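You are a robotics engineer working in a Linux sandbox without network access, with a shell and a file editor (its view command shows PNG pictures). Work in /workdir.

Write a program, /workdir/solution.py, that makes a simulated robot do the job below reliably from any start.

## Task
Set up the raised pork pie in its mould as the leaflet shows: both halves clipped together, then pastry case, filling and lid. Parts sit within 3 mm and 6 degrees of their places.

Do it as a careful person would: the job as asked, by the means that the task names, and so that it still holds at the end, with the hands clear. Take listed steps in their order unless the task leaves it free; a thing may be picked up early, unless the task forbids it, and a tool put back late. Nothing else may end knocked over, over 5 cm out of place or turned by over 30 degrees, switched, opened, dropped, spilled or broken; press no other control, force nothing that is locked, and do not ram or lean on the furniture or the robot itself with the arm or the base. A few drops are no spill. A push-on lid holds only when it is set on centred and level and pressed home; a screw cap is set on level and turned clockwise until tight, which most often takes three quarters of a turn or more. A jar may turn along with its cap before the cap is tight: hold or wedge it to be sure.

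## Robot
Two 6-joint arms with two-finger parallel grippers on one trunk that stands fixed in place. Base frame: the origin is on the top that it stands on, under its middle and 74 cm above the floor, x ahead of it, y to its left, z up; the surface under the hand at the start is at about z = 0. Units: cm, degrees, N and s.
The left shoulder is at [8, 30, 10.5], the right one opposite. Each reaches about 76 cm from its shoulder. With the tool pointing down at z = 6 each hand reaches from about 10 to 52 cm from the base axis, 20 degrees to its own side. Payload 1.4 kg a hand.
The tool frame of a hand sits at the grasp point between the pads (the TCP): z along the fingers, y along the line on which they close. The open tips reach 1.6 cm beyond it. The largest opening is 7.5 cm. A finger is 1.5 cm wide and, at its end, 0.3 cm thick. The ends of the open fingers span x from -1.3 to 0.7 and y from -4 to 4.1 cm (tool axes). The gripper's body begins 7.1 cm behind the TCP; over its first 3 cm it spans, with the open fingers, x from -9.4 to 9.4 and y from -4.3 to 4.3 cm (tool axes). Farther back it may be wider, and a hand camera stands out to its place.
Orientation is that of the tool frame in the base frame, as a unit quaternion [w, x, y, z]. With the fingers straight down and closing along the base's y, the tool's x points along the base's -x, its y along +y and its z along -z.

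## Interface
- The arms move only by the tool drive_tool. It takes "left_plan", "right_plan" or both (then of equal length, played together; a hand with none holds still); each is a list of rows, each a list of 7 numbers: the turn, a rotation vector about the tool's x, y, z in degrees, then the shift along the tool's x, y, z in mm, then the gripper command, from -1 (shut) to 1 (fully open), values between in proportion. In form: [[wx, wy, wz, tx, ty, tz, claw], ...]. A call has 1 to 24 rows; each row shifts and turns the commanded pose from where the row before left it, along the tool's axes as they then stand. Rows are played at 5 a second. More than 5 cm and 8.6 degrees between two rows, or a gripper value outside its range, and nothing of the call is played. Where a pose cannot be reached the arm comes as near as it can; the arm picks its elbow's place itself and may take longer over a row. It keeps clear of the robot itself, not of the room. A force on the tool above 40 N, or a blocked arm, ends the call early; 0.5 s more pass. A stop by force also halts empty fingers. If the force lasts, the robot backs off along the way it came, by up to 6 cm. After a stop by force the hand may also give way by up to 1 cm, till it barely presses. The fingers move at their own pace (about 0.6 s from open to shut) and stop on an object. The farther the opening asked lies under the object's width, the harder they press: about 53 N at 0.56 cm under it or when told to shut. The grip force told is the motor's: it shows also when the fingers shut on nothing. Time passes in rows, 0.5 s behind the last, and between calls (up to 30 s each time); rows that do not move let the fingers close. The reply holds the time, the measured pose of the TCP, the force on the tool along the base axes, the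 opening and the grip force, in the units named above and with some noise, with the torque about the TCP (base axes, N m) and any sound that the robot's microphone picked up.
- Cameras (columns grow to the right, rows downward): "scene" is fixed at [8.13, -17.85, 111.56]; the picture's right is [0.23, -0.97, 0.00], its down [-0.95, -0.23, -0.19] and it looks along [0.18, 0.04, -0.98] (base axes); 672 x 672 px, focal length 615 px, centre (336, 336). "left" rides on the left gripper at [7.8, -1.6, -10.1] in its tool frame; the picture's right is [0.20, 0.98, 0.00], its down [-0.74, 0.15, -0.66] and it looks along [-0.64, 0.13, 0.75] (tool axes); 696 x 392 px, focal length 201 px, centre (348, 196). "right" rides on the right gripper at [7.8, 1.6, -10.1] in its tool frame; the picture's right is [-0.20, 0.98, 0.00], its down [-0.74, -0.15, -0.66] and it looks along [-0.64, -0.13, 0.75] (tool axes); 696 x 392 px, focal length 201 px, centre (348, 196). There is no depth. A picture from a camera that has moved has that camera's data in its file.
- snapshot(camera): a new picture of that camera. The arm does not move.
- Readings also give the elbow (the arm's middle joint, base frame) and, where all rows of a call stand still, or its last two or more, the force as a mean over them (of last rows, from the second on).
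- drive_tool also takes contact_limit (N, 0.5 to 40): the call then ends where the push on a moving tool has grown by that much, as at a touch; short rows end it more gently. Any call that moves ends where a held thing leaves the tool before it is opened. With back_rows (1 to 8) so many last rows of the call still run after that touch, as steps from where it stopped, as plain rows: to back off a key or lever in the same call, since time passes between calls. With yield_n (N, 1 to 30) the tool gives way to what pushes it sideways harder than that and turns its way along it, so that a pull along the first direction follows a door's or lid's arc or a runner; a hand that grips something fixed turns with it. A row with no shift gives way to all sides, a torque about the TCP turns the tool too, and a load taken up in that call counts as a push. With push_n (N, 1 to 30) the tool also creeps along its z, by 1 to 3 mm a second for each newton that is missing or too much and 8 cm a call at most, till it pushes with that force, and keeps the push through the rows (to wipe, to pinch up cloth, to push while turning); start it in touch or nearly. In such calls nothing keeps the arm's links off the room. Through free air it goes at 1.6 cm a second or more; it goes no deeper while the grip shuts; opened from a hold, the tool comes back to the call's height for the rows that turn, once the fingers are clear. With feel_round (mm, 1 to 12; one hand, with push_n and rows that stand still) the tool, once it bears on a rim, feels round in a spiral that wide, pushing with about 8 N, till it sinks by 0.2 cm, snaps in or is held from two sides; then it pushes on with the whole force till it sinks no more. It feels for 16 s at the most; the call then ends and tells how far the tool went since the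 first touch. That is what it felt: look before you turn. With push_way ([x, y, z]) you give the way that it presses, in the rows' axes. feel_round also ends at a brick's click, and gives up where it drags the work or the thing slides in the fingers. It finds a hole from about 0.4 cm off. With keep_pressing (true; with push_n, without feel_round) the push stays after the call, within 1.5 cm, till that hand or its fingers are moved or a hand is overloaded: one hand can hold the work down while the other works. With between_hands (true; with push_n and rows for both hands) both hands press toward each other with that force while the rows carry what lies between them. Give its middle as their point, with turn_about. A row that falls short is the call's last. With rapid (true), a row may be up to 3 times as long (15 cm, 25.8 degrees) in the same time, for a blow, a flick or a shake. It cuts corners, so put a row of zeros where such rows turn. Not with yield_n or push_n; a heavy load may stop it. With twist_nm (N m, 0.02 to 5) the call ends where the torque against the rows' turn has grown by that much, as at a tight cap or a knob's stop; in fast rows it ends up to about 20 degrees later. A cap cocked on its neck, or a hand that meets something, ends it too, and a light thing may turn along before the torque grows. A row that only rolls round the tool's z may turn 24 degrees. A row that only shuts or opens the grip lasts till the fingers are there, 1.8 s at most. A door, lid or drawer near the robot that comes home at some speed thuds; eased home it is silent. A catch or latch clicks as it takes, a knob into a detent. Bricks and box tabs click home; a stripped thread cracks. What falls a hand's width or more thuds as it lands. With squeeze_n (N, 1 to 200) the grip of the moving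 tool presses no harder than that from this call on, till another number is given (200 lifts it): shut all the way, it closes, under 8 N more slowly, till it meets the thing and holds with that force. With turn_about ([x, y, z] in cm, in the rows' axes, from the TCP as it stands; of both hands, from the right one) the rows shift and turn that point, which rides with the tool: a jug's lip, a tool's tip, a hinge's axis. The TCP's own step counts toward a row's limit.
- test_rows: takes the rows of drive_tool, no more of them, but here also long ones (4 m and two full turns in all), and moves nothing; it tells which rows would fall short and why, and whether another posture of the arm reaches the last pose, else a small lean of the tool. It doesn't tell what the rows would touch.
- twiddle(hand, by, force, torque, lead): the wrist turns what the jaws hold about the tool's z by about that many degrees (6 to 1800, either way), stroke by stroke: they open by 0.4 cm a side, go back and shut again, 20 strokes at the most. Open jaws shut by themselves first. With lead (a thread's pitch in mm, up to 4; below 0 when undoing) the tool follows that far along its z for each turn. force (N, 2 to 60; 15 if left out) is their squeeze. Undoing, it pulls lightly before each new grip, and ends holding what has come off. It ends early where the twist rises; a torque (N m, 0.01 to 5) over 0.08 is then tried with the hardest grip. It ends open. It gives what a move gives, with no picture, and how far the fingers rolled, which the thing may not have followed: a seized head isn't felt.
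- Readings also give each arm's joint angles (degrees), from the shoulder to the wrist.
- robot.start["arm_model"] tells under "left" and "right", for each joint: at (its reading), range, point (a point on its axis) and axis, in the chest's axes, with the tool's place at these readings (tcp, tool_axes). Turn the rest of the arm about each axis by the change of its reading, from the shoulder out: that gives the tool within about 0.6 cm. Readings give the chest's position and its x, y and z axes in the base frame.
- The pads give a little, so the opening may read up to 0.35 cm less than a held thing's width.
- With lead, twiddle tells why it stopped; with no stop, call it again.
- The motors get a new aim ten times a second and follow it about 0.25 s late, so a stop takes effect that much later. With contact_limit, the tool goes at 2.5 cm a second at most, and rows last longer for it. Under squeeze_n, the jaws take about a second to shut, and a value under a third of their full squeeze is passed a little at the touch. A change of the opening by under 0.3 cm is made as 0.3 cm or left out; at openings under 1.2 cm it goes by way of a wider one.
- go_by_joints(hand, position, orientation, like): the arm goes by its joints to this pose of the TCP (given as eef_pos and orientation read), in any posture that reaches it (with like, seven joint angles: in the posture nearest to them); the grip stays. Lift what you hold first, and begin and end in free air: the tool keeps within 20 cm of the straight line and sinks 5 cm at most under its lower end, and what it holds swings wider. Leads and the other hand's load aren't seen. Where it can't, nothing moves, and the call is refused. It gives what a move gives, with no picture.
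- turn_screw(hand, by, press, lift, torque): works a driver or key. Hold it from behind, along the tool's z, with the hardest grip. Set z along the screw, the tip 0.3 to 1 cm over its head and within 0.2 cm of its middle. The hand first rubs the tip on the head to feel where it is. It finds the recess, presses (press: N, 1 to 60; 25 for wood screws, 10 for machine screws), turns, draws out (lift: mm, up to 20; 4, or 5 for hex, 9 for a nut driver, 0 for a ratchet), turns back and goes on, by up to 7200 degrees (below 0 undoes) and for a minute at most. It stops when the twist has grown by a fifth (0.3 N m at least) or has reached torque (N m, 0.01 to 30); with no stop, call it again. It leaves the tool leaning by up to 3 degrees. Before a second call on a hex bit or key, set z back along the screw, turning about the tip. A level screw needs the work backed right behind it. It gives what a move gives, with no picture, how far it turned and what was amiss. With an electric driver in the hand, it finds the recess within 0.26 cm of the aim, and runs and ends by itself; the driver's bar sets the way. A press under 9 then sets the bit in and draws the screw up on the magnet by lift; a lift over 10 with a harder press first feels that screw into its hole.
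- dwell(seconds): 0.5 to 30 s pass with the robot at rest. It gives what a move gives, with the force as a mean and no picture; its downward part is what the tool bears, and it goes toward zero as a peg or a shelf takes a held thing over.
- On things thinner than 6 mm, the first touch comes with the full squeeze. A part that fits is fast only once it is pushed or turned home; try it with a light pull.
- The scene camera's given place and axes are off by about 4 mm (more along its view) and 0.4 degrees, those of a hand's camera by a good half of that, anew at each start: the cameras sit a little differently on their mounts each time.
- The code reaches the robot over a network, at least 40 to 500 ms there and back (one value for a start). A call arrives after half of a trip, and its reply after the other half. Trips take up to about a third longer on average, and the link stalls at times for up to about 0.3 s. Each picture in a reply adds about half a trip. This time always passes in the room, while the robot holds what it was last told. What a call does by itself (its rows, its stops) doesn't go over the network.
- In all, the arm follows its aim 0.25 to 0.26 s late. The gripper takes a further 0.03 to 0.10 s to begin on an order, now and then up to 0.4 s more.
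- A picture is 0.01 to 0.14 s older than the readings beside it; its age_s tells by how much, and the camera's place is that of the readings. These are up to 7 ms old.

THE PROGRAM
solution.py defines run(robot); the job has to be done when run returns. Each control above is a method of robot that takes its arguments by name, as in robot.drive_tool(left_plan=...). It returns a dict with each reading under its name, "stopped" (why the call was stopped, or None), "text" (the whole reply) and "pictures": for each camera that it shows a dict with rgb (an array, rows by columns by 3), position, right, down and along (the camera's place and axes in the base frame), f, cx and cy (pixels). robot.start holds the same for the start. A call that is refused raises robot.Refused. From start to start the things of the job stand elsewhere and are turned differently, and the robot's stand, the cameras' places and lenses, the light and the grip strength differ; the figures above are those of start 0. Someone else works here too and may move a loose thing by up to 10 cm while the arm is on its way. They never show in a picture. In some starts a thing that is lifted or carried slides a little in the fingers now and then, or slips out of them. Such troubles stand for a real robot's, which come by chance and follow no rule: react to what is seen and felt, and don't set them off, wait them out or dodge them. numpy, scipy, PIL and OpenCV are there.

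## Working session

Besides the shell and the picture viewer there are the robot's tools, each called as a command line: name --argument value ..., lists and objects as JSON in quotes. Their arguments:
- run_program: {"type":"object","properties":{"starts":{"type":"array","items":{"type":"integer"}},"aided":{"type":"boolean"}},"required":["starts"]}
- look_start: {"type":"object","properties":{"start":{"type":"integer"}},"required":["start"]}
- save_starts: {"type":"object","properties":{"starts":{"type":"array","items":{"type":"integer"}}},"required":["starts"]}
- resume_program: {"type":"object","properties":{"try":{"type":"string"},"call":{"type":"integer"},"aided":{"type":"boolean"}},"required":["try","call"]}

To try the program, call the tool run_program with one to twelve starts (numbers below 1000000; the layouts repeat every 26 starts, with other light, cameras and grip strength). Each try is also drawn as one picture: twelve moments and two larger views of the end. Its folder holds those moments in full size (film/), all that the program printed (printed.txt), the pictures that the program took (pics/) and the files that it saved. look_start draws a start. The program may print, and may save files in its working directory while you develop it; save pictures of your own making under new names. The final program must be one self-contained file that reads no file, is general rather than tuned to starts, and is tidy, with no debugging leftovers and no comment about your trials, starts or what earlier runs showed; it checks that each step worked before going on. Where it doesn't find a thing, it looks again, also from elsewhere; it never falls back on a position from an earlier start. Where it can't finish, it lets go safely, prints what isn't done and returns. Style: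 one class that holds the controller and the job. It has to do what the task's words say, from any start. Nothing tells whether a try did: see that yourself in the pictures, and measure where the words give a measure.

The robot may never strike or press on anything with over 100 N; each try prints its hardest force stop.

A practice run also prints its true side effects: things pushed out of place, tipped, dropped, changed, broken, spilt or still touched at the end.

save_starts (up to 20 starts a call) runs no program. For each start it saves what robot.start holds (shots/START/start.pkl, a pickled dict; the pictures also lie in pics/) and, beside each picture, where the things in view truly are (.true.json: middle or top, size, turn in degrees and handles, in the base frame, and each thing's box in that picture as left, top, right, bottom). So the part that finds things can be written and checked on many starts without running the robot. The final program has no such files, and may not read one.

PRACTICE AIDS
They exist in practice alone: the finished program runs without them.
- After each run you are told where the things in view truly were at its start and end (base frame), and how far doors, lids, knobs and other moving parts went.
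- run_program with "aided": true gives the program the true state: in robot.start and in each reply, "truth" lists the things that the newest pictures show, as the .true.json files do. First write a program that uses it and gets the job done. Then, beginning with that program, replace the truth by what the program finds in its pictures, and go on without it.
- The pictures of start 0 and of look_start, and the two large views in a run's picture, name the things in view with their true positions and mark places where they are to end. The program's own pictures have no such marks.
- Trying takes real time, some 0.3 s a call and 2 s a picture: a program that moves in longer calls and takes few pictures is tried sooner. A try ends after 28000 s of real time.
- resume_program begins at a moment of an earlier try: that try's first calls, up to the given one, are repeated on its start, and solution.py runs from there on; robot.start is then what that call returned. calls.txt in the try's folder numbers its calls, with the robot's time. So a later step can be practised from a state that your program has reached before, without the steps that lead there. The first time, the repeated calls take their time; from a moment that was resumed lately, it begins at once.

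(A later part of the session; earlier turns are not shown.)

```bash
cd /workdir && cat src/a_geometry.py src/b_shapes.py
```

```text
"""Sets up a raised pork pie: two mould halves, two clips, pastry case, filling and lid.

Things are found by laying the outlines of their shapes on the edges in the pictures. Each
picture from a hand also locates that hand over the red board, which corrects the arm's
readings. Lengths are in cm, angles in degrees, and a pose is a 4 x 4 matrix.
"""
import itertools
import math
from types import SimpleNamespace as Record

import cv2
import numpy as np
from scipy.spatial import ConvexHull
from scipy.spatial.transform import Rotation


# ---------------------------------------------------------------- poses

UP = np.array([0, 0, 1.0])


def rot(vector):
    return cv2.Rodrigues(np.radians(np.asarray(vector, float)))[0]


def rotvec(pose):
    return np.degrees(Rotation.from_matrix(pose[:3, :3]).as_rotvec())


def frame(position=(0, 0, 0), turn=None):
    pose = np.eye(4)
    pose[:3, 3] = position
    if turn is not None:
        pose[:3, :3] = rot(turn)
    return pose


def spin(x=0, y=0, z=0):
    return frame(turn=(x, y, z))


def shift(x=0, y=0, z=0):
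    return frame((x, y, z))


def inv(pose):
    inverse = np.eye(4)
    inverse[:3, :3] = pose[:3, :3].T
    inverse[:3, 3] = -pose[:3, :3].T @ pose[:3, 3]
    return inverse


def apply(pose, points):
    return np.asarray(points) @ pose[:3, :3].T + pose[:3, 3]


def norm(vectors):
    return np.linalg.norm(vectors, axis=-1)


def unit(vectors):
    return vectors / (norm(vectors)[..., None] + 1e-12)


def turned_about(pose, point, turn):
    """The pose turned by a rotation vector of the room about a point of the room."""
    return frame(point, turn) @ frame(-np.asarray(point)) @ pose


def swung(pose, point, start, end):
    """The pose turned about a point, so that one direction of the room goes over into another."""
    axis = np.cross(start, end)
    return turned_about(pose, point, unit(axis) * math.degrees(math.atan2(norm(axis), start @ end)))


def apart(first, second):
    """Distance and angle between two poses."""
    step = inv(first) @ second
    return norm(step[:3, 3]), norm(rotvec(step))


def heading(pose):
    return math.degrees(math.atan2(pose[1, 0], pose[0, 0]))


def tilt(pose):
    return math.degrees(math.acos(np.clip(pose[2, 2], -1, 1)))


def levelled(pose, height):
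    return frame((*pose[:2, 3], height), (0, 0, heading(pose)))


def laid_flat(pose, point):
    """The pose turned about a point till the steepest of its axes is vertical."""
    axis = np.abs(pose[2, :3]).argmax()
    return swung(pose, point, pose[:3, axis] * np.sign(pose[2, axis]), UP)


def is_flat(pose):
    return np.abs(pose[2, :3]).max() > math.cos(math.radians(1.5))


def ramp(value, low, high):
    return np.clip((value - low) / (high - low), 0, 1)


def square_grid(half, step):
    marks = np.arange(-half, half + step / 2, step)
    return np.array([(x, y, 0) for x in marks for y in marks])


def eased(length, pace, braking):
    """Shares of a way, in steps up to `pace` long that grow from a creep and shrink to one."""
    for count in itertools.count(2):
        steps = np.minimum(pace, 0.25 * np.minimum(1.7 ** np.arange(count),
                                                   braking ** np.arange(count)[::-1]))
        if steps.sum() >= length:
            return np.cumsum(steps) / steps.sum()


# ---------------------------------------------------------------- arms

# Joints: turret, shoulder, elbow, wrist pitch, wrist side, wrist roll.
JOINT_LOW = np.array([-140, -80, 28, -88, -88, -118.0])
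JOINT_HIGH = np.array([140, 110, 170, 88, 88, 118.0])
FRICTION = np.array([0.27, 0.5, 0.55, 0.35, 0.3, 0.4])  # how far a joint trails its aim
RUN_UP = 0.6  # a joint that sticks makes no turn shorter than this
SHOULDER, WRIST = [1], [3, 4, 5]
POINTING_DOWN = np.diag([-1.0, 1, -1, 1])


def arm_geometry(start, side):
    model = start['arm_model'][side]
    points = np.array(model['point']) + start['chest position']
    tool = frame(np.array(model['tcp']) + start['chest position'])
    tool[:3, :3] = np.array(model['tool_axes']).T
    roll_axis = np.array(model['axis'][6])
    wrist = points[6] + roll_axis * ((points[5] - points[6]) @ roll_axis)
    upper, fore = points[3] - points[1], points[4] - points[3]
    return Record(foot=np.r_[points[0, :2], points[1, 2]], out=norm((points[1] - points[0])[:2]),
                  upper=norm(upper), fore=norm(fore), link=norm(wrist - points[4]),
                  bend=math.degrees(math.acos(unit(upper) @ unit(fore))) - model['at'][3],
                  wrist=apply(inv(tool), wrist))


def joints_for(arm, pose):
    """Joint angles for a pose of the tool; out of reach, the elbow comes out past its limit."""
    x, y, z = (pose[:3, :3] @ arm.wrist + pose[:3, 3] - arm.foot).tolist()
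    turret = math.atan2(y, x)
    c, s = math.cos(turret), math.sin(turret)
    radial, sideways, up = (np.array([[c, s, 0], [-s, c, 0], [0, 0, 1]]) @ pose[:3, :3]).tolist()
    pitch = (math.atan2(radial[2], up[2]) + 0.5) % math.tau - 0.5
    c, s = math.cos(pitch), math.sin(pitch)
    side = -math.asin(max(-1, min(1, sideways[2])))
    roll = math.atan2(s * up[1] - c * radial[1], c * radial[0] - s * up[0])
    reach, rise = math.hypot(x, y) - arm.out - arm.link * s, z - arm.link * c
    fold = (reach ** 2 + rise ** 2 - arm.upper ** 2 - arm.fore ** 2) / (2 * arm.upper * arm.fore)
    fold = math.acos(max(-1, min(1, fold)))
    shoulder = math.atan2(reach, rise) - math.atan2(
        arm.fore * math.sin(fold), arm.upper + arm.fore * math.cos(fold))
    elbow = fold - math.radians(arm.bend)
    return np.degrees([turret, shoulder, elbow, pitch - shoulder - elbow, side, roll])


def links_at(arm, joints):
    """Frames of the upper arm, forearm, wrist link and tool."""
    upper = frame(arm.foot, (0, 0, joints[0])) @ frame((arm.out, 0, 0), (0, joints[1], 0))
    fore = upper @ frame((0, 0, arm.upper), (0, joints[2] + arm.bend, 0))
    link = fore @ frame((0, 0, arm.fore), (0, joints[3] - arm.bend, 0))
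    wrist = link @ frame((0, 0, arm.link), (joints[4], 0, 0)) @ spin(z=joints[5])
    return upper, fore, link, wrist @ frame(-arm.wrist)


def tool_at(arm, joints):
    return links_at(arm, joints)[-1]


def slack(arm, pose):
    """How far the joint nearest to a limit is from it at this pose."""
    joints = joints_for(arm, pose)
    return min((joints - JOINT_LOW).min(), (JOINT_HIGH - joints).min())


def within_reach(arm, pose, margin=3):
    """The pose, leaning away from the arm's foot as far as it takes to reach it."""
    turret = math.radians(joints_for(arm, pose)[0])
    axis = np.array([math.sin(turret), -math.cos(turret), 0])
    best, most = pose, -math.inf
    for lean in range(0, 46, 3):
        leaning = turned_about(pose, pose[:3, 3], lean * axis)
        spare = slack(arm, leaning)
        if spare > most + 0.5 or spare >= margin:
            best, most = leaning, spare
        if spare >= margin:
            break
    return best


def poses_between(arm, start, end, shares):
    """Poses on the way: the tool swings round the arm's foot and turns as the joints do."""
    ends = []
    for pose in (start, end):
        x, y, z = pose[:3, 3] - arm.foot
        ends.append(np.r_[math.atan2(y, x), math.hypot(x, y), z, joints_for(arm, pose)])
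    poses = []
    for share in shares:
        bearing, radius, height, *joints = ends[0] + share * (ends[1] - ends[0])
        pose = tool_at(arm, joints)
        pose[:3, 3] = arm.foot + (radius * math.cos(bearing), radius * math.sin(bearing), height)
        poses.append(within_reach(arm, pose, margin=0))
    return poses


# ---------------------------------------------------------------- shapes

def oval(a, b, z, corners=32):
    angles = np.arange(corners) * math.tau / corners
    return np.c_[a * np.cos(angles), b * np.sin(angles), np.full(corners, z)]


def ovals(*sizes):
    return [oval(*size) for size in sizes]


def rounded(a, b, z, radius):
    angles = np.radians(np.concatenate([90 * k + np.linspace(0, 90, 5) for k in range(4)]))
    signs = np.repeat([(1, 1), (-1, 1), (-1, -1), (1, -1)], 5, axis=0)
    points = signs * (a - radius, b - radius) + radius * np.c_[np.cos(angles), np.sin(angles)]
    return np.c_[points, np.full(20, z)]


def oblong(x0, x1, y0, y1, z):
    return np.array([(x0, y0, z), (x1, y0, z), (x1, y1, z), (x0, y1, z)], float)


def block(x0, x1, y0, y1, z0, z1):
    return [oblong(x0, x1, y0, y1, z0), oblong(x0, x1, y0, y1, z1)]


def solid(*lofts, crease=35, cue=None, rim_only=False):
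    """A mesh of closed pieces, each skinned over a list of rings.

    The cue rates the colours on both sides of an edge in a picture as this thing's border.
    """
    corners, faces = np.zeros((0, 3)), np.zeros((0, 3), int)
    for rings in lofts:
        n, points = len(rings[0]), np.vstack(rings)
        last = len(points) - n
        skin = [(0, i + 1, i) for i in range(1, n - 1)]
        skin += [(last, last + i, last + i + 1) for i in range(1, n - 1)]
        for a in range(last):
            b = a - a % n + (a + 1) % n
            skin += [(a, b, b + n), (a, b + n, a + n)]
        skin = np.array(skin)
        if np.linalg.det(points[skin]).sum() < 0:
            skin = skin[:, ::-1]
        corners, faces = np.vstack([corners, points]), np.vstack([faces, skin + len(corners)])
    a, b, c = corners[faces].transpose(1, 0, 2)
    normals = unit(np.cross(b - a, c - a))
    neighbours = {}
    for index, face in enumerate(faces.tolist()):
        for i in range(3):
            neighbours.setdefault(tuple(sorted((face[i], face[i - 1]))), []).append(index)
    edges, sides = np.array(list(neighbours)), np.array(list(neighbours.values()))
    flatness = (normals[sides[:, 0]] * normals[sides[:, 1]]).sum(1)
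    bent = flatness < 0.99999
    middle = (corners.min(0) + corners.max(0)) / 2
    return Record(corners=corners, faces=faces, normals=normals, levels=(normals * a).sum(1),
                  edges=edges[bent], sides=sides[bent], cue=cue, rim_only=rim_only,
                  sharp=flatness[bent] < math.cos(math.radians(crease)),
                  middle=middle, size=np.ptp(corners, axis=0), radius=norm(corners - middle).max())


def squashed(mesh, axis, ratio):
    stretch = np.eye(3) + (ratio - 1) * np.outer(axis, axis)
    corners = mesh.middle + (mesh.corners - mesh.middle) @ stretch
    normals = unit(mesh.normals @ np.linalg.inv(stretch))
    levels = (normals * corners[mesh.faces[:, 0]]).sum(1)
    return Record(**{**vars(mesh), 'corners': corners, 'normals': normals, 'levels': levels})


def surface_points(mesh, spacing=0.4):
    points = []
    for a, b, c in mesh.corners[mesh.faces]:
        steps = np.linspace(0, 1, int(max(norm(b - a), norm(c - a)) / spacing * 1.5) + 2)
        u, v = (grid.ravel()[:, None] for grid in np.meshgrid(steps, steps))
        points.append(a + u * (b - a) + u * v * (c - b))
    points = np.vstack(points)
    return points[np.unique(np.round(points / spacing), axis=0, return_index=True)[1]]


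def redness(colour):
    return (colour[..., 0] - np.maximum(colour[..., 1], colour[..., 2])) / (colour[..., 0] + 12)


def yellowness(colour):
    return (np.minimum(colour[..., 0], colour[..., 1]) - colour[..., 2]) / (colour[..., 0] + 12)


def is_red(colour):
    return ramp(redness(colour), 0.24, 0.36)


def is_pastry(colour):
    return ramp(yellowness(colour), 0.07, 0.12) * ramp(redness(colour), 0.28, 0.18)


def is_meat(colour):
    red = redness(colour)
    return ramp(red, 0.08, 0.14) * ramp(red, 0.41, 0.33) * ramp(yellowness(colour), 0.12, 0.07)


def is_brass(colour):
    return ramp(yellowness(colour), 0.1, 0.2)


def is_steel(colour):
    return 1 - is_pastry(colour)


def board_border(inside, outside):
    darker = ramp(outside[..., 0] / (inside[..., 0] + 1), 0.85, 0.72)
    return is_red(inside) * np.maximum(1 - is_red(outside), darker)


def plate_border(inside, outside):
    return (1 - is_red(inside)) * (0.3 + 0.7 * is_red(outside))


def meat_border(inside, outside):
    paler = ramp((inside[..., 1] + 8) / (outside[..., 1] + 8), 1.08, 1.3)
    return np.maximum(is_meat(inside) * (1 - 0.7 * is_meat(outside)), paler * is_red(outside))


def finger_border(inside, outside):
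    return ramp(inside.max(-1), 110, 80) * ramp(outside.max(-1) - inside.max(-1), 10, 30)


def half_mesh():
    angles = np.linspace(0, math.pi, 21)[1:-1]
    inner = [(6.6, 0), (4.5, 0), *zip(4.5 * np.cos(angles), 3.1 * np.sin(angles))]
    outer = [(6.6, 0.2), (4.7, 0.2), *zip(4.7 * np.cos(angles), 3.3 * np.sin(angles))]
    inner += [(-4.5, 0), (-6.6, 0)]
    outer += [(-4.7, 0.2), (-6.6, 0.2)]
    return solid([np.array([(*i, 0), (*o, 0), (*o, 5.2), (*i, 5.2)]) for i, o in zip(inner, outer)])


def clip_mesh():
    """A capped channel, open toward -x, whose jaws taper at the foot."""
    outer = [(-0.8, 0.6), (0.8, 0.6), (0.8, -0.6), (-0.8, -0.6)]
    inner = [(-0.8, 0.3, 0.5), (0.5, 0.3, 0.2), (0.5, -0.3, 0.2), (-0.8, -0.3, 0.5)]
    return solid([np.array([i, (*o, 0), (*o, 5.3), (*i[:2], 5.3)]) for i, o in zip(inner, outer)],
                 block(-0.8, 0.8, -0.6, 0.6, 5.3, 5.6))


def lid_mesh():
    """A plug under a fluted disc with a six-sided chimney."""
    def flutes(z):
        return np.where(np.arange(48)[:, None] % 2, oval(4.32, 2.92, z, 48), oval(4.59, 3.19, z, 48))

    return solid([oval(3.8, 2.4, 0, 48), oval(3.8, 2.4, 0.7, 48), flutes(0.7), flutes(1.3),
                  oval(0.5, 0.5, 1.3, 48)],
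                 [oval(r, r, z, 6) for r, z in [(0.97, 1.3), (0.97, 2.8), (0.64, 2.8), (0.64, 1.31)]],
                 crease=80)


def finger_mesh(side, margin=0.0):
    sections = [(1.59 + margin, -0.48, 0.33, 0.31), (1.44, -0.77, 0.57, 0.24),
                (-0.4, -2.24, 0.55, 0.57), (-2, -3.27, 0.67, 0.91), (-4, -4.73, 0.64, 1.82)]
    if margin:
        sections.append((-7, -9, 1.1, 2))
    return solid([oblong(back - margin, front + margin, 0, side * (thick + margin), z)
                  for z, back, front, thick in sections], cue=finger_border, rim_only=True)


FINGERTIPS = np.array([(-0.6, 0, 1.6), (0.45, 0, 1.6)])


def hand_boxes(opening):
    """Low and high corners of boxes that enclose the fingers, body, camera and wrist."""
    boxes = [(-9.9, 1.4, -4.4, 4.4, -12, -6.5), (1.4, 10.2, -4, 4, -13, -7),
             (-9, 0, -4.5, 4.5, -22, -12)]
    for back, thick, z0, z1 in [(-1.1, 0.33, 1, 1.6), (-1.7, 0.45, 0.3, 1), (-2.2, 0.6, -0.4, 0.3),
                                (-3.3, 0.9, -2, -0.4), (-4.8, 1.8, -4, -2), (-7, 2, -5.5, -4),
                                (-9.6, 2, -8, -5.5)]:
        near, far = opening / 2, opening / 2 + thick
        boxes += [(back, 0.65, near, far, z0, z1), (back, 0.65, -far, -near, z0, z1)]
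    boxes = np.array(boxes)
    return boxes[:, 0::2], boxes[:, 1::2]


def box_gap(low, high, points):
    """Distance from the nearest point to the nearest box, counted up to 3 cm."""
    points = points[((points > low.min(0) - 3) & (points < high.max(0) + 3)).all(1)][:, None]
    return norm(np.maximum(0, np.maximum(low - points, points - high))).min(initial=3)


def self_gap(arm, tool):
    """How much nearer the gripper's body and its camera may come to the arm's upper link or foot."""
    upper = links_at(arm, joints_for(arm, tool))[0]
    low, high = hand_boxes(0)
    spares = []
    for link, length, margins in ((upper, 21, (4.9, 2.2)), (frame(arm.foot), -10.5, (8.2, 3.7))):
        axis = apply(inv(tool) @ link, np.linspace((0, 0, 0), length * UP, 12))
        gaps = norm(np.maximum(0, np.maximum(low[:2] - axis[:, None], axis[:, None] - high[:2])))
        spares.append((gaps - margins).min())
    return min(spares)


def clear_of_itself(arm, pose):
    """The pose, moved out from the arm's foot till the hand is clear of the arm, and in reach."""
    away = frame(unit((pose[:3, 3] - arm.foot) * (1, 1, 0)))
    for _ in range(8):
        if self_gap(arm, pose) < 1:
            pose = away @ pose
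    return within_reach(arm, pose)


ON_ITS_SIDE, ON_ITS_BACK = spin(x=90), spin(x=-90)
LEANS = (-10, 0, -20, 10, -30, -45, 20, 32)


def pinches(point, across, depth, width, opening, cost=0, leans=LEANS):
    """Ways to close the fingers along the heading `across`, `depth` deep below a top point."""
    side_view = np.array([(back + share * (0.57 - back), 0, z) for share in (0, 1)
                          for z in np.arange(1.5, -2, -0.05) for back in [0.8 * z - 1.92]])
    grips = []
    for lean, turn in itertools.product(leans, (-90, 90)):
        tool = POINTING_DOWN @ spin(y=lean)
        x, _, z = apply(tool, side_view).T
        touching = x[z < z.min() + depth]
        tool[:3, 3] = -(touching.min() + touching.max()) / 2, 0, -z.min() - depth
        grips.append(Record(pose=frame(point, (0, 0, across + turn)) @ tool, width=width,
                            opening=opening, cost=cost + ((lean + 8) / 15) ** 2, rest=None))
    return grips


def end_pinches(mesh, depth, x=0.0, rest=ON_ITS_SIDE, stays_lying=False):
    """Ways to take a thing that has fallen over by its top and its foot."""
    length, top = mesh.size[2], apply(rest, mesh.corners)[:, 2].max()
    grips = pinches((x, apply(rest, mesh.middle)[1], top), 90, depth, length, length + 2,
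                    20 * stays_lying, LEANS + (40,) * stays_lying)
    for grip in grips:
        grip.pose, grip.rest = inv(rest) @ grip.pose, rest if stays_lying else None
    return grips


def clip_sides(along, leans, stays_lying):
    """Ways to take a clip, so far along from its foot, as it lies on one of its long faces."""
    grips = []
    for roll, width, height in [(0, 1.2, 1.6), (90, 1.6, 1.2), (180, 1.2, 1.6), (270, 1.6, 1.2)]:
        rest = spin(y=90) @ spin(z=roll)
        for grip in pinches((along, 0, height / 2), 90, height - 0.4, width, width + 1.6,
                            20 * stays_lying, leans):
            grip.pose, grip.rest = inv(rest) @ grip.pose, rest if stays_lying else None
            grips.append(grip)
    return grips


def half_grips():
    grips = []
    for angle, cost in [(90, 0), (70, 2), (110, 2), (50, 6), (130, 6)]:
        c, s = math.cos(math.radians(angle)), math.sin(math.radians(angle))
        across = math.degrees(math.atan2(s / 3.2, c / 4.6))
        grips += pinches((4.6 * c, 3.2 * s, 5.2), across, 2.2, 0.2, 2.6, cost)
    return grips


def kind(name, mesh, tint, reversible=False, **traits):
    """What all things of one sort share.

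    twins, flips: turns that leave it looking the same; rests: its turns standing and fallen over;
    grips, spare_grips: poses of the tool on it; lying_grips: those to stand it up with;
    turning_grips: those to lay it down elsewhere with; squeeze: their force in N;
    topple: a tilt from which it falls onto its foot;
    mouth, drop: its heights over its place where it enters and where it is let go;
    leeway: how well it has to be lined up; play: the spread of its pose in the fingers;
    tolerance: the misfit in cm and degrees from which it is corrected;
    allowance: what is added to its rating in its place, for edges that are faint there.
    """
    defaults = dict(twins=[np.eye(4), spin(z=180)], tinted=0.8, rests=[np.eye(4)], grips=[],
                    lying_grips=[], spare_grips=[], turning_grips=[], tolerance=(0.25, 4.5),
                    allowance=0.1)
    points = surface_points(mesh)
    return Record(name=name, mesh=mesh, tint=tint, points=points, centre=points.mean(0),
                  flips=[np.eye(4)] + reversible * [shift(z=mesh.size[2]) @ spin(y=180)],
                  **{**defaults, **traits})


BOARD_TOP = 1.5
BOARD = solid(block(-27.88, 27.88, -13.88, 13.88, 1.49, BOARD_TOP), cue=board_border, rim_only=True)
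BOARD_ROUGH = solid(block(-28, 28, -14, 14, 0, BOARD_TOP), rim_only=True,
                    cue=lambda inside, outside: is_red(inside) * (1 - is_red(outside)))
FINGERS = {side: finger_mesh(side) for side in (1, -1)}
FINGER_COVERS = {side: finger_mesh(side, margin=0.15) for side in (1, -1)}
HAND_COVER = solid(block(-9.6, 1.2, -5.6, 5.6, -21, -5.6))
UPPER_ARM = solid(block(-3.3, 3.3, -3.3, 3.3, -3.5, 29))
FOREARM = solid([oblong(x - half, x + half, -wide, wide, z) for x, half, wide, z in [
    (0, 1.2, 4, -3), (-1.6, 4.6, 4.6, 1), (-3.5, 5, 4.8, 5), (-4.5, 3.5, 4, 9), (0, 4, 4.2, 29)]])
FOOT = solid([oval(4.7, 4.7, z, 8) for z in (-10.5, 0)])
FOOT_PLATE = solid(block(-4, 4, -10.4, 10.4, -10.5, -9.5))
POLE = solid([oval(r, r, z, 12) + (x, 0, 0) for x, z, r in [
    (0, 0, 5.5), (0, 6, 5.5), (0, 6.1, 3), (0, 12, 3), (-16.5, 55.5, 3), (-12, 70, 5)]])

PLATE_MESH = solid([rounded(8, 4.5, z, 2) for z in (0.29, 0.3)], cue=plate_border, rim_only=True)
BOSS_MESH = solid(ovals((4.4, 3, 0.3), (4.4, 3, 0.7)), rim_only=True)
HALF_MESH = half_mesh()
CASE_MESH = solid(ovals((4.18, 2.78, 0), (4.38, 2.98, 0.2), (4.38, 2.98, 5.6), (4, 2.6, 5.6),
                        (4, 2.6, 0.6)), crease=50)
FILLING_MESH = solid(ovals((3.09, 1.72, 0), (3.64, 2.27, 0.5), (3.64, 2.27, 3.55),
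                           (3.14, 1.77, 4.1)), cue=meat_border, rim_only=True)

BASE = kind('mould base', PLATE_MESH, lambda colour: 1 - is_red(colour))
HALF = kind('mould half', HALF_MESH, is_steel, reversible=True, twins=[np.eye(4)],
            rests=[np.eye(4), ON_ITS_SIDE, ON_ITS_BACK], grips=half_grips(),
            lying_grips=end_pinches(HALF_MESH, 0.9) + [
                grip for x in (-5.3, 5.3) for grip in end_pinches(HALF_MESH, 0.9, x, ON_ITS_BACK)],
            turning_grips=end_pinches(HALF_MESH, 0.9, stays_lying=True),
            squeeze=200, topple=21, mouth=0.5, drop=0.1, play=(0.03, 0.03, 0.04, 2.5, 2, 1))
CLIP = kind('mould clip', clip_mesh(), is_brass, twins=[np.eye(4)], tinted=0.3,
            rests=[np.eye(4), spin(y=90)], grips=pinches((0, 0, 5.6), 90, 1.8, 1.2, 3),
            lying_grips=[grip for grip in clip_sides(4.5, (-37, -32), False) if grip.pose[2, 2] < 0],
            turning_grips=(clip_sides(2.8, (-10, 5, -25), True) + clip_sides(1.1, (-37, -10), True)
                           + clip_sides(4.5, (-10,), True)),
            squeeze=200, mouth=5.2, drop=0.25, leeway=0.14, play=(0.03, 0.03, 0.06, 1, 1, 1),
            tolerance=(0.21, 4.5))
CASE = kind('pastry case', CASE_MESH, is_pastry, rests=[np.eye(4), ON_ITS_SIDE],
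            grips=pinches((0, 0, 5.6), 90, 1.4, 6, 7.5), lying_grips=end_pinches(CASE_MESH, 1.6),
            turning_grips=end_pinches(CASE_MESH, 1.6, stays_lying=True),
            squeeze=5, topple=20, mouth=4.9, drop=1.1, leeway=0.1,
            play=(0.3, 0.05, 0.3, 1.5, 2, 3), tolerance=(0.5, 10), allowance=-0.1)
FILLING = kind('pork filling', FILLING_MESH, is_meat, reversible=True,
               rests=[np.eye(4), ON_ITS_SIDE], grips=pinches((0, 0, 4.1), 90, 1.5, 4.54, 6.6),
               spare_grips=pinches((0, 0, 4.1), 0, 1.9, 7.28, 7.5, cost=8),
               lying_grips=end_pinches(FILLING_MESH, 1.6),
               turning_grips=end_pinches(FILLING_MESH, 1.6, stays_lying=True),
               squeeze=5, topple=28, mouth=5.0, drop=2.6, leeway=0.15,
               play=(0.3, 0.05, 0.3, 1.5, 0.5, 2), tolerance=(0.9, 20), allowance=0.3)
LID = kind('pastry lid', lid_mesh(), is_pastry,
           grips=[grip for across in (90, 30, 150)
                  for grip in pinches((0, 0, 2.8), across, 1.2, 1.9, 4)],
           squeeze=3, mouth=0.7, drop=0.2, leeway=0.1, play=(0.03, 0.03, 0.06, 1.5, 1.5, 2),
           tolerance=(0.19, 4.5))
```

```bash
cd /workdir && cat src/c_vision.py
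```

```text
# ---------------------------------------------------------------- pictures

def white_balance(rgb):
    """Gains that make the light, nearly colourless parts of a picture grey."""
    pixels = rgb[::4, ::4].reshape(-1, 3).astype(np.float32)
    bright = pixels.max(1)
    pale = pixels[(bright > 70) & (bright < 245) & (pixels.min(1) > 0.65 * bright)]
    gains = np.median(pale.mean(1, keepdims=True) / pale, axis=0) if len(pale) > 50 else np.ones(3)
    return gains.astype(np.float32)


def view_of(picture, gains):
    """A picture with its camera.

    `riders` (in the camera's frame) and `blockers` hide what is behind them; a `mask` does, too.
    """
    pose = frame(picture['position'])
    u, _, w = np.linalg.svd(np.array([picture['right'], picture['down'], picture['along']]).T)
    pose[:3, :3] = u @ w
    image = cv2.GaussianBlur(picture['rgb'].astype(np.float32) * gains, (0, 0), 0.6)
    return Record(pose=pose, focal=picture['f'], image=image, riders=[], blockers=[], mask=None,
                  centre=np.array([picture['cx'], picture['cy']]) - 0.5)


def pixels_of(view, points):
    """Where points of the camera's frame lie in the picture."""
    return points[..., :2] / np.maximum(points[..., 2:], 0.5) * view.focal + view.centre


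def sample(image, pixels):
    pixels = pixels.astype(np.float32)
    return cv2.remap(image, pixels[..., 0], pixels[..., 1], cv2.INTER_LINEAR,
                     borderMode=cv2.BORDER_REPLICATE)


def hidden_by(mesh, pose, points):
    """Which points lie behind the mesh; both are given in the camera's frame."""
    hidden = np.zeros(len(points), bool)
    near = norm(np.cross(unit(points), apply(pose, mesh.middle))) < mesh.radius
    if near.any():
        facing = mesh.normals @ inv(pose)[:3, 3] - mesh.levels > 1e-3
        triangles = apply(pose, mesh.corners)[mesh.faces[facing]]
        shares = np.linalg.inv(triangles.transpose(0, 2, 1)).reshape(-1, 3) @ points[near].T
        shares = shares.reshape(len(triangles), 3, near.sum())
        behind = shares.sum(1) > 1 + 0.12 / norm(points[near])
        hidden[near] = ((shares.min(1) > 0) & behind).any(0)
    return hidden


def in_sight(view, points, blockers):
    """Which points of the room show in the picture."""
    to_camera = inv(view.pose)
    points = apply(to_camera, points)
    pixels = pixels_of(view, points)
    limits = np.array(view.image.shape[1::-1]) - 4
    shown = (points[:, 2] > 2) & (pixels > 3).all(1) & (pixels < limits).all(1)
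    if view.mask is not None:
        shown[shown] = view.mask[tuple(pixels[shown].round().astype(int).T[::-1])] > 0
    for mesh, pose in view.riders + [(mesh, to_camera @ pose) for mesh, pose in blockers]:
        shown[shown] = ~hidden_by(mesh, pose, points[shown])
    return shown


def outline(view, mesh, pose, step=3.0):
    """Points, `step` pixels apart, and directions along the edges that face the camera."""
    eye = apply(inv(pose), view.pose[:3, 3])
    facing = (mesh.normals @ eye > mesh.levels)[mesh.sides]
    drawn = facing[:, 0] != facing[:, 1]
    if not mesh.rim_only:
        drawn |= mesh.sharp & facing.any(1)
    starts, ends = mesh.corners[mesh.edges[drawn]].transpose(1, 0, 2)
    lengths = norm(ends - starts) * view.focal / np.maximum(norm((starts + ends) / 2 - eye), 8)
    along = np.r_[0, np.cumsum(lengths)]
    marks = np.arange(step / 2, along[-1], step)
    edge = np.searchsorted(along, marks) - 1
    points = starts[edge] + ((marks - along[edge]) / lengths[edge])[:, None] * (ends - starts)[edge]
    directions = unit(ends - starts)[edge]
    outward = mesh.normals[mesh.sides[drawn]].sum(1)[edge]
    directions[(np.cross(points - eye, directions) * outward).sum(1) < 0] *= -1
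    unhidden = ~hidden_by(mesh, inv(view.pose) @ pose, apply(inv(view.pose) @ pose, points))
    return points[unhidden], directions[unhidden]


def edge_normals(view, pose, points, directions):
    """The outline's points in the camera's frame, and its outward normals in the picture."""
    pose = inv(view.pose) @ pose
    points = apply(pose, points)
    return points, unit(np.cross(points, directions @ pose[:3, :3].T)[:, :2])


def nearest_edges(view, pixels, normals, reach, cue):
    """How far along each normal the best edge lies, and how clear it is (0 to 1)."""
    steps = np.arange(-2 * reach - 3, 2 * reach + 3.01, 0.5)
    line = pixels[:, None] + steps[:, None] * normals[:, None]
    aside = normals[:, None, ::-1] * (1, -1)
    colours = sum(sample(view.image, line + side * aside) for side in (-1, 0, 1)) / 3
    slope = norm(colours[:, 2:] - colours[:, :-2])
    before, here, after = slope[:, 2:-4], slope[:, 3:-3], slope[:, 4:-2]
    clarity = here / (here + 8) * ((here >= before) & (here > after) & (here > 2.5))
    if cue:
        clarity = clarity * cue(colours[:, :-8], colours[:, 8:])
    steps = steps[4:-4]
    best = np.arange(len(pixels)), (clarity * np.exp(-0.5 * (steps / reach) ** 2)).argmax(1)
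    curve = np.minimum(before[best] - 2 * here[best] + after[best], -1e-3)
    between = np.clip(0.25 * (before[best] - after[best]) / curve, -0.25, 0.25)
    return steps[best[1]] + between, clarity[best]


def body(mesh, pose, doubt, pivot=None, start=None):
    """An unknown pose: `doubt` is its spread along and about the axes of the pivot frame."""
    if pivot is None:
        pivot = frame(apply(pose, mesh.middle))
    return Record(mesh=mesh, guess=pose, pose=pose if start is None else start, pivot=pivot,
                  weight=1 / np.square(doubt), support=0.0, shown=0.0, agreement=np.zeros(0),
                  rates=np.zeros((0, 6)))


def pixel_rates(view, mover, points, normals):
    """How far the points move along the normals for each cm and degree of the mover."""
    to_pivot = inv(mover.pivot) @ view.pose
    rates = np.c_[normals, -(normals * points[:, :2]).sum(1) / points[:, 2]]
    rates = rates * (view.focal / points[:, 2:]) @ to_pivot[:3, :3].T
    return np.c_[rates, np.radians(np.cross(apply(to_pivot, points), rates))]


def fit(view, bodies, reaches, camera=None):
    """Moves the bodies, and the camera if it is given as one, till outlines and edges agree.

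    Each body is left with its `support` by edges and the share of its outline that is `shown`.
    """
    movers = bodies + ([camera] if camera else [])
    weights = np.concatenate([mover.weight for mover in movers])
    for turn, reach in enumerate(reaches):
        if turn % 3 == 0:
            for one in bodies:
                points, directions = outline(view, one.mesh, one.pose)
                others = [(other.mesh, other.pose) for other in bodies if other is not one]
                shown = in_sight(view, apply(one.pose, points), view.blockers + others)
                one.outline = points[shown], directions[shown]
                one.shown, one.support = shown.sum() / max(len(shown), 1), 0.0
        seen, rates, offsets, clarities = [], [], [], []
        for index, one in enumerate(bodies):
            if len(one.outline[0]) < 4:
                continue
            points, normals = edge_normals(view, one.pose, *one.outline)
            offset, clarity = nearest_edges(view, pixels_of(view, points), normals, reach,
                                            one.mesh.cue)
            rate = np.zeros((len(points), len(weights)))
            rate[:, 6 * index:6 * index + 6] = pixel_rates(view, one, points, normals)
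            if camera:
                rate[:, -6:] = -pixel_rates(view, camera, points, normals)
            seen.append(one)
            rates.append(rate)
            offsets.append(offset)
            clarities.append(clarity)
        if not seen:
            return
        rate, offset, clarity = (np.concatenate(rows) for rows in (rates, offsets, clarities))
        strays = [inv(mover.pivot) @ mover.pose @ inv(mover.guess) @ mover.pivot for mover in movers]
        stray = np.concatenate([np.r_[pose[:3, 3], rotvec(pose)] for pose in strays])
        step = np.zeros(len(weights))
        for scale in (1, 0.6, 0.4):
            trust = clarity / (reach * (1 + ((offset - rate @ step) / (scale * reach)) ** 2)) ** 2
            step = np.linalg.solve((rate.T * trust) @ rate + np.diag(weights),
                                   (rate.T * trust) @ offset - weights * stray)
        for mover, move in zip(movers, step.reshape(-1, 6)):
            mover.pose = mover.pivot @ frame(move[:3], move[3:]) @ inv(mover.pivot) @ mover.pose
        if camera:
            view.pose = camera.pose
        for one, rate, offset, clarity in zip(seen, rates, offsets, clarities):
            one.agreement = clarity * np.exp(-0.5 * ((offset - rate @ step) / 0.7) ** 2)
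            one.support, one.rates = one.agreement.mean(), rate


def tint_share(view, kind, pose):
    """How much of what shows of a thing at this pose has its colour."""
    points = apply(pose, kind.mesh.middle + 0.92 * (kind.points[::7] - kind.mesh.middle))
    points = points[in_sight(view, points, view.blockers)]
    if not len(points):
        return 0.0
    pixels = pixels_of(view, apply(inv(view.pose), points))
    return float(kind.tint(sample(view.image, pixels[None])).mean())


def unexplained(view, known, floors):
    """A mask of the picture without the known things, the floors' borders and other long lines.

    The floors are the board, and after it what lies flat on it.
    """
    mask = np.ones(view.image.shape[:2], np.float32)
    to_camera = inv(view.pose)
    for mesh, pose in view.riders + [(mesh, to_camera @ pose) for mesh, pose in known]:
        corners = apply(pose, mesh.corners)
        if corners[:, 2].min() > 1:
            hull = cv2.convexHull(pixels_of(view, corners).round().astype(np.int32))
            cv2.fillConvexPoly(mask, hull, 0)
    for mesh, pose in floors:
        border = apply(to_camera @ pose, outline(view, mesh, pose, step=1.5)[0])
        for pixel in pixels_of(view, border[border[:, 2] > 1]).round().astype(int).tolist():
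            cv2.circle(mask, pixel, 1, 0, -1)
    length = 17 * view.focal / min(norm((floors[0][1] - view.pose)[:3, 3]), 1.3 * view.pose[2, 3])
    lines = cv2.HoughLinesP(cv2.Canny(np.clip(view.image, 0, 255).astype(np.uint8), 25, 50), 1,
                            math.pi / 720, int(0.5 * length), None, length, 6)
    for x0, y0, x1, y1 in [] if lines is None else lines.reshape(-1, 4).tolist():
        cv2.line(mask, (x0, y0), (x1, y1), 0, 2)
    return cv2.erode(mask, np.ones((3, 3)))


def edge_maps(view, blur):
    """How clear the edges are in each of eight directions."""
    dx, dy = (cv2.Sobel(view.image, cv2.CV_32F, *order) / 8 for order in ((1, 0), (0, 1)))
    slopes = np.array([norm(dx * math.cos(angle) + dy * math.sin(angle))
                       for angle in np.arange(8) * math.pi / 8])
    strongest = slopes.max(0) + 1e-6
    clarity = ramp(slopes / strongest, 0.75, 0.97) * ramp(strongest, 2, 16) ** 0.7 * view.mask
    return np.array([cv2.GaussianBlur(layer, (0, 0), blur) for layer in clarity.astype(np.float32)])


def likely_poses(view, kind, spots, spacing, at_rest, count):
    """The poses near the spots, standing or lying, that best explain edges and colours."""
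    to_camera = inv(view.pose)
    scale = view.focal / norm(np.mean(spots, axis=0) - view.pose[:3, 3])
    edges = edge_maps(view, blur=max(1.0, 0.22 * scale))
    tint = kind.tint(view.image) * view.mask
    limits = np.array(tint.shape[::-1]) - 1

    def lookup(points, offsets):
        pixels = pixels_of(view, points + (offsets @ to_camera[:3, :3].T)[:, None])
        return tuple(np.clip(pixels.round().astype(int), 0, limits).transpose(2, 0, 1)[::-1])

    promise = (cv2.GaussianBlur(edges.sum(0), (0, 0), 2 * scale)
               * cv2.GaussianBlur(tint, (0, 0), 2 * scale))
    promise = promise[lookup(apply(to_camera, [(0, 0, 3)]), spots)][:, 0]
    edges -= 0.7 * edges.mean(0)
    grid = square_grid(spacing / 2, 0.4)
    inner = kind.points[::len(kind.points) // 25]
    found = []
    for spot, rest in itertools.product(spots[np.argsort(-promise)[:4 * count]], kind.rests):
        for yaw in range(0, 360 // len(kind.twins if rest[2, 2] > 0.5 else kind.flips), 10):
            flat = frame(spot, (0, 0, yaw)) @ rest @ frame(-kind.centre)
            poses = [at_rest(kind, flat)]
            if spacing > 2 and not is_flat(poses[0]):
                poses.append(shift(z=BOARD_TOP - apply(flat, kind.mesh.corners)[:, 2].min()) @ flat)
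            for pose in poses:
                points, normals = edge_normals(view, pose, *outline(view, kind.mesh, pose, 0.6 * scale))
                layers = np.round(np.arctan2(*normals.T[::-1]) * 8 / math.pi).astype(int) % 8
                scores = edges[(layers, *lookup(points, grid))].sum(1) / max(len(points), 1)
                scores *= 0.1 + tint[lookup(apply(to_camera @ pose, inner), grid)].mean(1)
                found.append((scores.max(), frame(grid[scores.argmax()]) @ pose))
    best = []
    for _, pose in sorted(found, key=lambda entry: -entry[0]):
        if all(gap > 1.5 or angle > 25 for gap, angle in (apart(pose, other) for other in best)):
            best.append(pose)
            if len(best) == count:
                break
    return best


def rated_fit(view, kind, guess, doubt, reach):
    """A guess refined by edges up to `reach` cm off, with a `rating` between 0 and 1."""
    scale = view.focal / norm(guess[:3, 3] - view.pose[:3, 3])
    found = body(kind.mesh, guess, doubt)
    fit(view, [found], np.maximum(1, reach * scale * np.array([1, 0.7, 0.5, 0.3, 0.15, 0])))
    found.tinted = min(1, tint_share(view, kind, found.pose) / kind.tinted)
    found.rating = found.support * min(1, found.shown / 0.6) * found.tinted
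    return found


def clip_looks(view, pose):
    """How well a clip at this pose explains the dark slot and the pale cap in the picture."""
    pose = inv(view.pose) @ pose
    end = np.sign(inv(pose)[0, 3])
    stripes = [np.linspace((0.8 * end, y, 2.5), (0.8 * end, y, 4.8), 8) for y in (0, -0.45, 0.45)]
    middle, *sides = sample(view.image, pixels_of(view, apply(pose, stripes))).mean((1, 2)) + 1
    cap = sample(view.image, pixels_of(view, apply(pose, [oblong(-0.65, 0.65, -0.45, 0.45, 5.6)])))
    pale = ramp(cap[..., 1] / (cap[..., 0] + 1), 0.55, 0.75) * is_brass(cap)
    return 0.2 * pale.mean() - 0.15 * end * ramp(1 - middle / min(sides), 0.08, 0.3)
```

```bash
cd /workdir && sed -n 1,330p src/d_see.py
```

```text
# ---------------------------------------------------------------- the job

PEGS = [shift(-13, -9.5, BOARD_TOP), shift(13, -9.5, BOARD_TOP)]  # on the board, as the clips stand
PLATE, BOSS, REST = 0.3, 0.4, 0.8  # heights of the base's plate, the boss on it and the lid's rest
LID_REST = shift(20, -0.5, BOARD_TOP + REST)
BOARD_POINTS = np.vstack([surface_points(solid(*pieces), spacing) for spacing, pieces in [
    (0.5, [block(x - 0.4, x + 0.4, -9.8, -9.2, 1.5, 3.5) for x in (-13, 13)]),
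    (0.8, [[oval(3.6, 2.2, z, 12) + (20, -0.5, 0) for z in (1.5, 2.3)]]),
    (0.8, [block(-28, 28, y, y + 0.01, 1.49, 1.5) for y in (-14, 14)]),
    (0.8, [block(x, x + 0.01, -14, 14, 1.49, 1.5) for x in (-28, 28)])]])
POLE_POINTS, FOOT_POINTS, LINK_POINTS = (
    surface_points(mesh, 2.0) for mesh in (POLE, FOOT, solid(block(-5.5, 5.5, -5.5, 5.5, -5, 30))))
FOODS = (CASE, FILLING, LID)
PLACES = {HALF.name: shift(z=PLATE), CLIP.name: shift(x=6.15, z=PLATE),  # on the base, or opposite
          CASE.name: shift(z=PLATE + BOSS), FILLING.name: shift(z=PLATE + BOSS + 0.6),
          LID.name: shift(z=PLATE + BOSS + 5.6 - LID.mouth)}
RESTING = (0.6, 0.6, 0.03, 0.4, 0.4, 8)  # spreads of a pose: cm along and degrees about x, y, z
CLOSE = (0.3, 0.3, 0.04, 1, 1, 4)
LOOSE = (0.3, 0.3, 0.3, 4, 4, 4)
ASKEW = (1, 1, 1, 12, 12, 12)
FLAT = (0.3, 0.3, 0.01, 0.05, 0.05, 3)
TURNING = (0.3, 0.3, 0.01, 0.05, 0.05, 10)
WIDE = (0.6, 0.6, 0.01, 0.05, 0.05, 5)
SNUG = (0.04, 0.04, 0.01, 0.05, 0.05, 0.5)
FIXED = np.full(6, 1e-3)
SURE, LIKELY = 0.3, 0.37  # ratings from which a thing counts as seen: where expected, and anywhere
NEAR, FAR, EXACT = (3, 2, 1.5, 1, 1, 1), (8, 6, 4, 3, 2, 1.5, 1, 1, 1), (1.5, 1, 1)  # edge searches, px


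class Setback(Exception):
    """A step did not work; the job looks again and goes on from what it finds."""


class PieMaker:
    """Drives the two arms and does the job."""

    def __init__(self, robot):
        self.robot = robot
        self.gains = {camera: white_balance(picture['rgb'])
                      for camera, picture in robot.start['pictures'].items()}
        self.hands = [self.new_hand(side) for side in ('right', 'left')]
        self.board = None
        self.tried_grips = []  # on the part that is next
        self.mirages = []  # (kind, place) of what a closer look did not bear out
        self.base = Record(kind=BASE, pose=None, placed=False)
        self.parts = [Record(kind=sort, pose=None, placed=False, tries=0, doubts=0, put_in=False,
                             left_at=None, fell=None)
                      for sort in (HALF, HALF, CLIP, CLIP, CASE, FILLING, LID)]

    def new_hand(self, side):
        """An arm's state. True joints = read + offset; read joints settle at aim + sag."""
        start = self.robot.start
        hand = Record(side=side, arm=arm_geometry(start, side), offset=np.zeros(6), sag=np.zeros(6),
                      usual_sag=np.zeros(6), opening=7.5, part=None, sunk=False, bumped=False,
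                      mounts=[], sightings=[])
        self.take_readings(hand, start)
        hand.aim = hand.read.copy()
        camera = view_of(start['pictures'][side], self.gains[side])
        hand.mount = hand.given_mount = inv(hand.pose) @ camera.pose
        self.calibrate_mount(hand, camera)
        return hand

    def other(self, hand):
        return self.hands[hand is self.hands[0]]

    def take_readings(self, hand, reply):
        pose = frame(reply[hand.side + '_eef_pos'])
        pose[:3, :3] = Rotation.from_quat(np.roll(reply[hand.side + '_orientation'], -1)).as_matrix()
        hand.read = joints_for(hand.arm, pose)
        hand.pose = tool_at(hand.arm, hand.read + hand.offset)
        hand.width = reply[hand.side + '_gripper_width']

    # ------------------------------------------------------------ seeing

    def snapshot(self, camera):
        return view_of(self.robot.snapshot(camera=camera)['pictures'][camera], self.gains[camera])

    def ground(self, points):
        """Height of the table, the board, the lid's rest or the base under each point."""
        heights = BOARD_TOP * (np.abs(apply(inv(self.board), points)[..., :2]) < (28, 14)).all(-1)
        heights += REST * (norm(apply(inv(self.board @ LID_REST), points)[..., :2] / (3.6, 2.2)) < 1)
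        if self.base.pose is not None:
            on_base = apply(inv(self.base.pose), points)[..., :2]
            heights += PLATE * (np.abs(on_base) < (8, 4.5)).all(-1)
            heights += BOSS * (norm(on_base / (4.3, 2.9)) < 1)
        return heights

    def standing(self, leave_out=()):
        """The parts that are known and not in a hand."""
        return [part for part in [self.base] + self.parts if part.pose is not None
                and not any(part is other for other in [*leave_out, *(h.part for h in self.hands)])]

    def robot_covers(self, looking=None):
        """Rough shapes of the arms and the camera's pole, for what they hide."""
        covers = [(POLE, np.eye(4))]
        for hand in self.hands:
            covers += self.arm_covers(hand, hand.read + hand.offset)[:3 if hand is looking else None]
        return covers

    def arm_covers(self, hand, joints):
        upper, fore, _, tool = links_at(hand.arm, joints)
        foot = frame(hand.arm.foot)
        return ([(FOOT_PLATE, foot), (FOOT, foot), (UPPER_ARM, upper), (FOREARM, fore)]
                + [(mesh, tool @ at) for mesh, at in self.hand_covers(hand)])

    @staticmethod
    def hand_covers(hand):
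        return [(HAND_COVER, np.eye(4))] + [(cover, shift(y=side * (hand.width / 2 - 0.05)))
                                            for side, cover in FINGER_COVERS.items()]

    def focus(self, view, parts):
        """Lets all but these parts count as hiding what is behind them."""
        view.blockers = view.covers + [(part.kind.mesh, part.pose) for part in self.standing(parts)]
        view.mask = None

    def find_board(self, view):
        """The red board's pose from a picture, or None."""
        red = cv2.morphologyEx((is_red(view.image) > 0.9).astype(np.uint8), cv2.MORPH_OPEN,
                               np.ones((7, 7)))
        count, labels, stats, _ = cv2.connectedComponentsWithStats(red)
        if count < 2:
            return None
        areas = stats[1:, cv2.CC_STAT_AREA]
        rows, columns = np.nonzero(np.isin(labels, 1 + np.flatnonzero(areas > 0.06 * areas.max())))
        rays = np.c_[(np.c_[columns, rows] - view.centre) / view.focal, np.ones(len(rows))]
        rays = rays @ view.pose[:3, :3].T
        points = view.pose[:3, 3] + rays * (BOARD_TOP - view.pose[2, 3]) / rays[:, 2:]
        centre, size, angle = cv2.minAreaRect(points[:, :2].astype(np.float32))
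        angle = (angle + 90 * (size[0] < size[1])) % 180 - 180
        guesses = [frame((*centre, 0), (0, 0, angle + turn)) @ shift(x=x, y=y) for turn in (0, -4, 4)
                   for x in (0, max(size) / 2 - 28, 28 - max(size) / 2)
                   for y in (0, min(size) / 2 - 14, 14 - min(size) / 2)]
        bodies = [body(BOARD_ROUGH, guess, (3, 3, 1, 0.3, 0.3, 5)) for guess in guesses]
        for one in bodies:
            fit(view, [one], (8, 6, 4, 3, 2, 1.5))
        best = max(bodies, key=lambda one: one.support)
        return levelled(best.pose, 0) if best.support > 0.25 else None

    def register(self, view, unsure):
        """Corrects the camera's pose by the board; gives the board's fit."""
        self.focus(view, [self.base] if self.base.pose is not None else [])
        reaches = np.maximum(2.5, unsure * np.array([16, 12, 9, 6, 4, 3]))
        fit(view, [body(BOARD_ROUGH, self.board, FIXED)], reaches, view.camera)
        board = body(BOARD, self.board, FIXED)
        fit(view, [board], (2, 1.5, 1), view.camera)
        return board

    def pin_down(self, view):
        """The board's long edges leave the camera free along them; the mould pins it down."""
        marks = [self.base] + [part for part in self.parts if part.placed]
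        self.focus(view, marks)
        found, tries = view.pose, []
        for along in np.arange(-3, 3.1, 0.6):
            view.pose = view.camera.pose = frame(along * self.board[:3, 0]) @ found
            bodies = [body(part.kind.mesh, part.pose, SNUG) for part in marks]
            bodies.append(body(BOARD, self.board, FIXED))
            fit(view, bodies, (4, 2.5, 1.5, 1), view.camera)
            merit = sum((one.agreement - 0.25).sum() for one in bodies)
            tries.append((merit - 3 * apart(found, view.pose)[0] ** 2, view.pose))
        view.pose = view.camera.pose = max(tries, key=lambda entry: entry[0])[1]

    def follow(self, view, parts, doubt, searches):
        """Fits parts along with the board and the camera, by the best of some edge searches."""
        self.focus(view, parts)
        start, tries = view.pose, []
        for reaches in searches:
            view.pose = view.camera.pose = start
            bodies = [body(part.kind.mesh, part.pose, doubt) for part in parts]
            bodies.append(body(BOARD, self.board, FIXED))
            fit(view, bodies, reaches, view.camera)
            tries.append((sum(one.support for one in bodies), view.pose, bodies))
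        _, view.pose, bodies = max(tries, key=lambda entry: entry[0])
        view.camera.pose = view.pose
        for part, found in zip(parts, bodies):
            part.support, part.shown = found.support, found.shown
            if found.support > 0.25 and found.shown > 0.12:
                self.relocate(part, found.pose)

    def relocate(self, part, pose):
        """Notes a new pose of a thing. What is on the base goes with it."""
        if part is self.base and part.pose is not None:
            for other in self.standing([part]):
                if other.placed or self.is_down(other):
                    other.pose = pose @ inv(part.pose) @ other.pose
        part.pose = pose

    def scene_view(self, anew=False):
        view = self.snapshot('scene')
        view.blockers = view.covers = self.robot_covers()
        if anew:
            board = self.find_board(view)
            if board is None:
                raise Setback('the board is not in sight')
            self.board = board
        view.camera = body(BOARD, view.pose, (0.7, 0.7, 0.7, 0.5, 0.5, 0.5), view.pose)
        self.register(view, 0.4)
        return view

    def at_rest(self, sort, pose):
        """Where a thing that is let down at this pose comes to rest."""
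        if sort is BASE:
            return levelled(pose, BOARD_TOP)
        for turn in range(5):
            if is_flat(pose):
                pose = laid_flat(pose, apply(pose, sort.centre))
            points = apply(pose, sort.points)
            ground = self.ground(points)
            lifts = ground - points[:, 2]
            pose = shift(z=lifts.max()) @ pose
            if turn == 4 or (is_flat(pose) and np.ptp(ground) == 0):
                break
            centre = apply(pose, sort.centre)
            planes = ConvexHull(np.c_[points[:, :2] - centre[:2], lifts][lifts > lifts.max() - 2],
                                qhull_options='QJ').equations
            planes = planes[planes[:, 2] > 0.8]
            normal = planes[np.argmin(-planes[:, 3] / planes[:, 2]), :3] if len(planes) else UP
            if normal[2] > 0.9999:
                break
            pose = swung(pose, centre, UP, normal)
        return pose @ sort.flips[-1] if pose[2, 2] < -0.5 else pose

    def resting_fit(self, view, sort, guesses):
        """The best fit of a resting thing near one of the guesses, also tipped over the edge."""
        poses = []
        for guess in guesses:
            centre = apply(guess, sort.centre)
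            flat = laid_flat(guess, centre)
            place = apply(inv(self.board), centre)[:2]
            outward = self.board[:3, :2] @ (np.sign(place) * (np.abs(place) > (26.5, 12.5)))
            for start in (flat, guess, frame(outward) @ flat, frame(-outward) @ flat):
                pose = self.at_rest(sort, start)
                if all(np.dot(apart(pose, other), (2, 0.25)) > 1 for other in poses):
                    poses.append(pose)
        fits = sorted((rated_fit(view, sort, pose, RESTING, 0.7) for pose in poses),
                      key=lambda found: -found.rating)
        poses = [self.at_rest(sort, found.pose) for found in fits[:3]]
        return max((rated_fit(view, sort, pose, FLAT if is_flat(pose) else CLOSE, 0.35)
                    for pose in poses), key=lambda found: found.rating)

    def search(self, view, part, centre, radius):
        """Looks for a part all round a point; gives its best fit, or None."""
        spots = apply(self.board, [(3.625 * x, 3.75 * y, 0) for x in range(-14, 15)
                                   for y in range(-8, 5)])
        spots = spots[(spots[:, 0] > 8) & (np.abs(spots - centre)[:, :2] < radius + 2).all(1)]
        spots[:, 2] = self.ground(spots)
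        self.focus(view, [part])
        spots = spots[in_sight(view, spots + (0, 0, 3), view.covers)]
        if not len(spots):
            return None
        floors = [(BOARD_ROUGH, self.board)]
        if part is not self.base and self.base.pose is not None:
            floors += [(PLATE_MESH, self.base.pose), (BOSS_MESH, self.base.pose)]
        known = [(mesh, pose) for mesh, pose in view.blockers if mesh is not PLATE_MESH]
        view.mask, best = unexplained(view, known, floors), None
        for spacing in (3.6, 1.2):
            guesses = likely_poses(view, part.kind, spots, spacing, self.at_rest,
                                   8 if radius > 8 else 4)
            guesses = [pose for pose in guesses if not self.is_mirage(part.kind, pose)]
            if not guesses:
                break
            found = self.resting_fit(view, part.kind, guesses)
            best = found if not best or found.rating > best.rating else best
            if best.rating > 0.55:
                break
            spots = np.vstack([apply(pose, part.kind.centre) + square_grid(1.2, 1.2)
                               for pose in guesses[:3 if radius > 8 else 1]])
            spots[:, 2] = self.ground(spots)
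        return best

    def is_mirage(self, sort, pose):
        return any(other is sort and norm(apply(pose, sort.centre) - place) < 2.5
                   for other, place in self.mirages)

    def first_guess(self, part):
        """Where the board has a place for a part, else None."""
        if part.kind is CLIP:
            return self.board @ PEGS[part is self.parts[3]]
        if part.kind is LID:
            return self.board @ LID_REST
        return self.board @ shift(z=BOARD_TOP) if part.kind is BASE else None

    def take_stock(self, view):
        """Checks everything in a picture, and searches for what is missing."""
        loose = [part for part in [self.base] + self.to_do()[::-1]
                 if not self.is_down(part) and not any(part is hand.part for hand in self.hands)]
        missing = []
        for part in loose:
            guess = part.pose if part.pose is not None else self.first_guess(part)
            self.focus(view, [part])
            found = guess is not None and rated_fit(view, part.kind, guess, RESTING, 0.4)
            if found and found.rating >= SURE:
                if part.pose is None or apart(part.pose, found.pose)[0] > 0.8:
                    self.relocate(part, found.pose)
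            elif part.pose is None or found.shown > 0.7:
                missing.append(part)
                if part is not self.base:
                    part.pose = None
        for part in missing:
            found = self.search(view, part, self.board[:3, 3], 44)
            if found and found.rating >= LIKELY:
                self.relocate(part, found.pose)
        for part in self.parts:
            if part.placed and part.kind is not FILLING and part.doubts < 2:
                self.check_stay(view, part)

    def check_stay(self, view, part):
        """Has a placed part looked at again if it shows better somewhere else."""
        self.focus(view, [part])
        here = rated_fit(view, part.kind, part.pose, FLAT, 0.2)
        if here.support > 0.55 or here.shown < 0.18:
            return
        stray = self.search(view, part, part.pose[:3, 3], 14)
        if (stray and stray.rating > max(0.4, 1.2 * here.support)
                and norm(apply(stray.pose - part.pose, part.kind.centre)) > 1):
            print(f'The {part.kind.name} seems to have left its place.')
            part.placed, part.doubts = False, part.doubts + 1

    def look(self, hand, *stages):
        """Takes a picture from a hand, and updates the hand and what it holds.

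        Each stage, given as (parts, doubt, searches), then updates the poses of those parts.
        """
        view = self.snapshot(hand.side)
        view.pose = hand.pose @ hand.mount
        view.covers = self.robot_covers(looking=hand)
        if hand.part is None and hand.width > 5 and len(hand.mounts) < 5:
            self.calibrate_mount(hand, view)
        view.riders = [(mesh, inv(hand.mount) @ at) for mesh, at in self.hand_covers(hand)]
        if hand.part:
            self.check_hold(hand, view)
```

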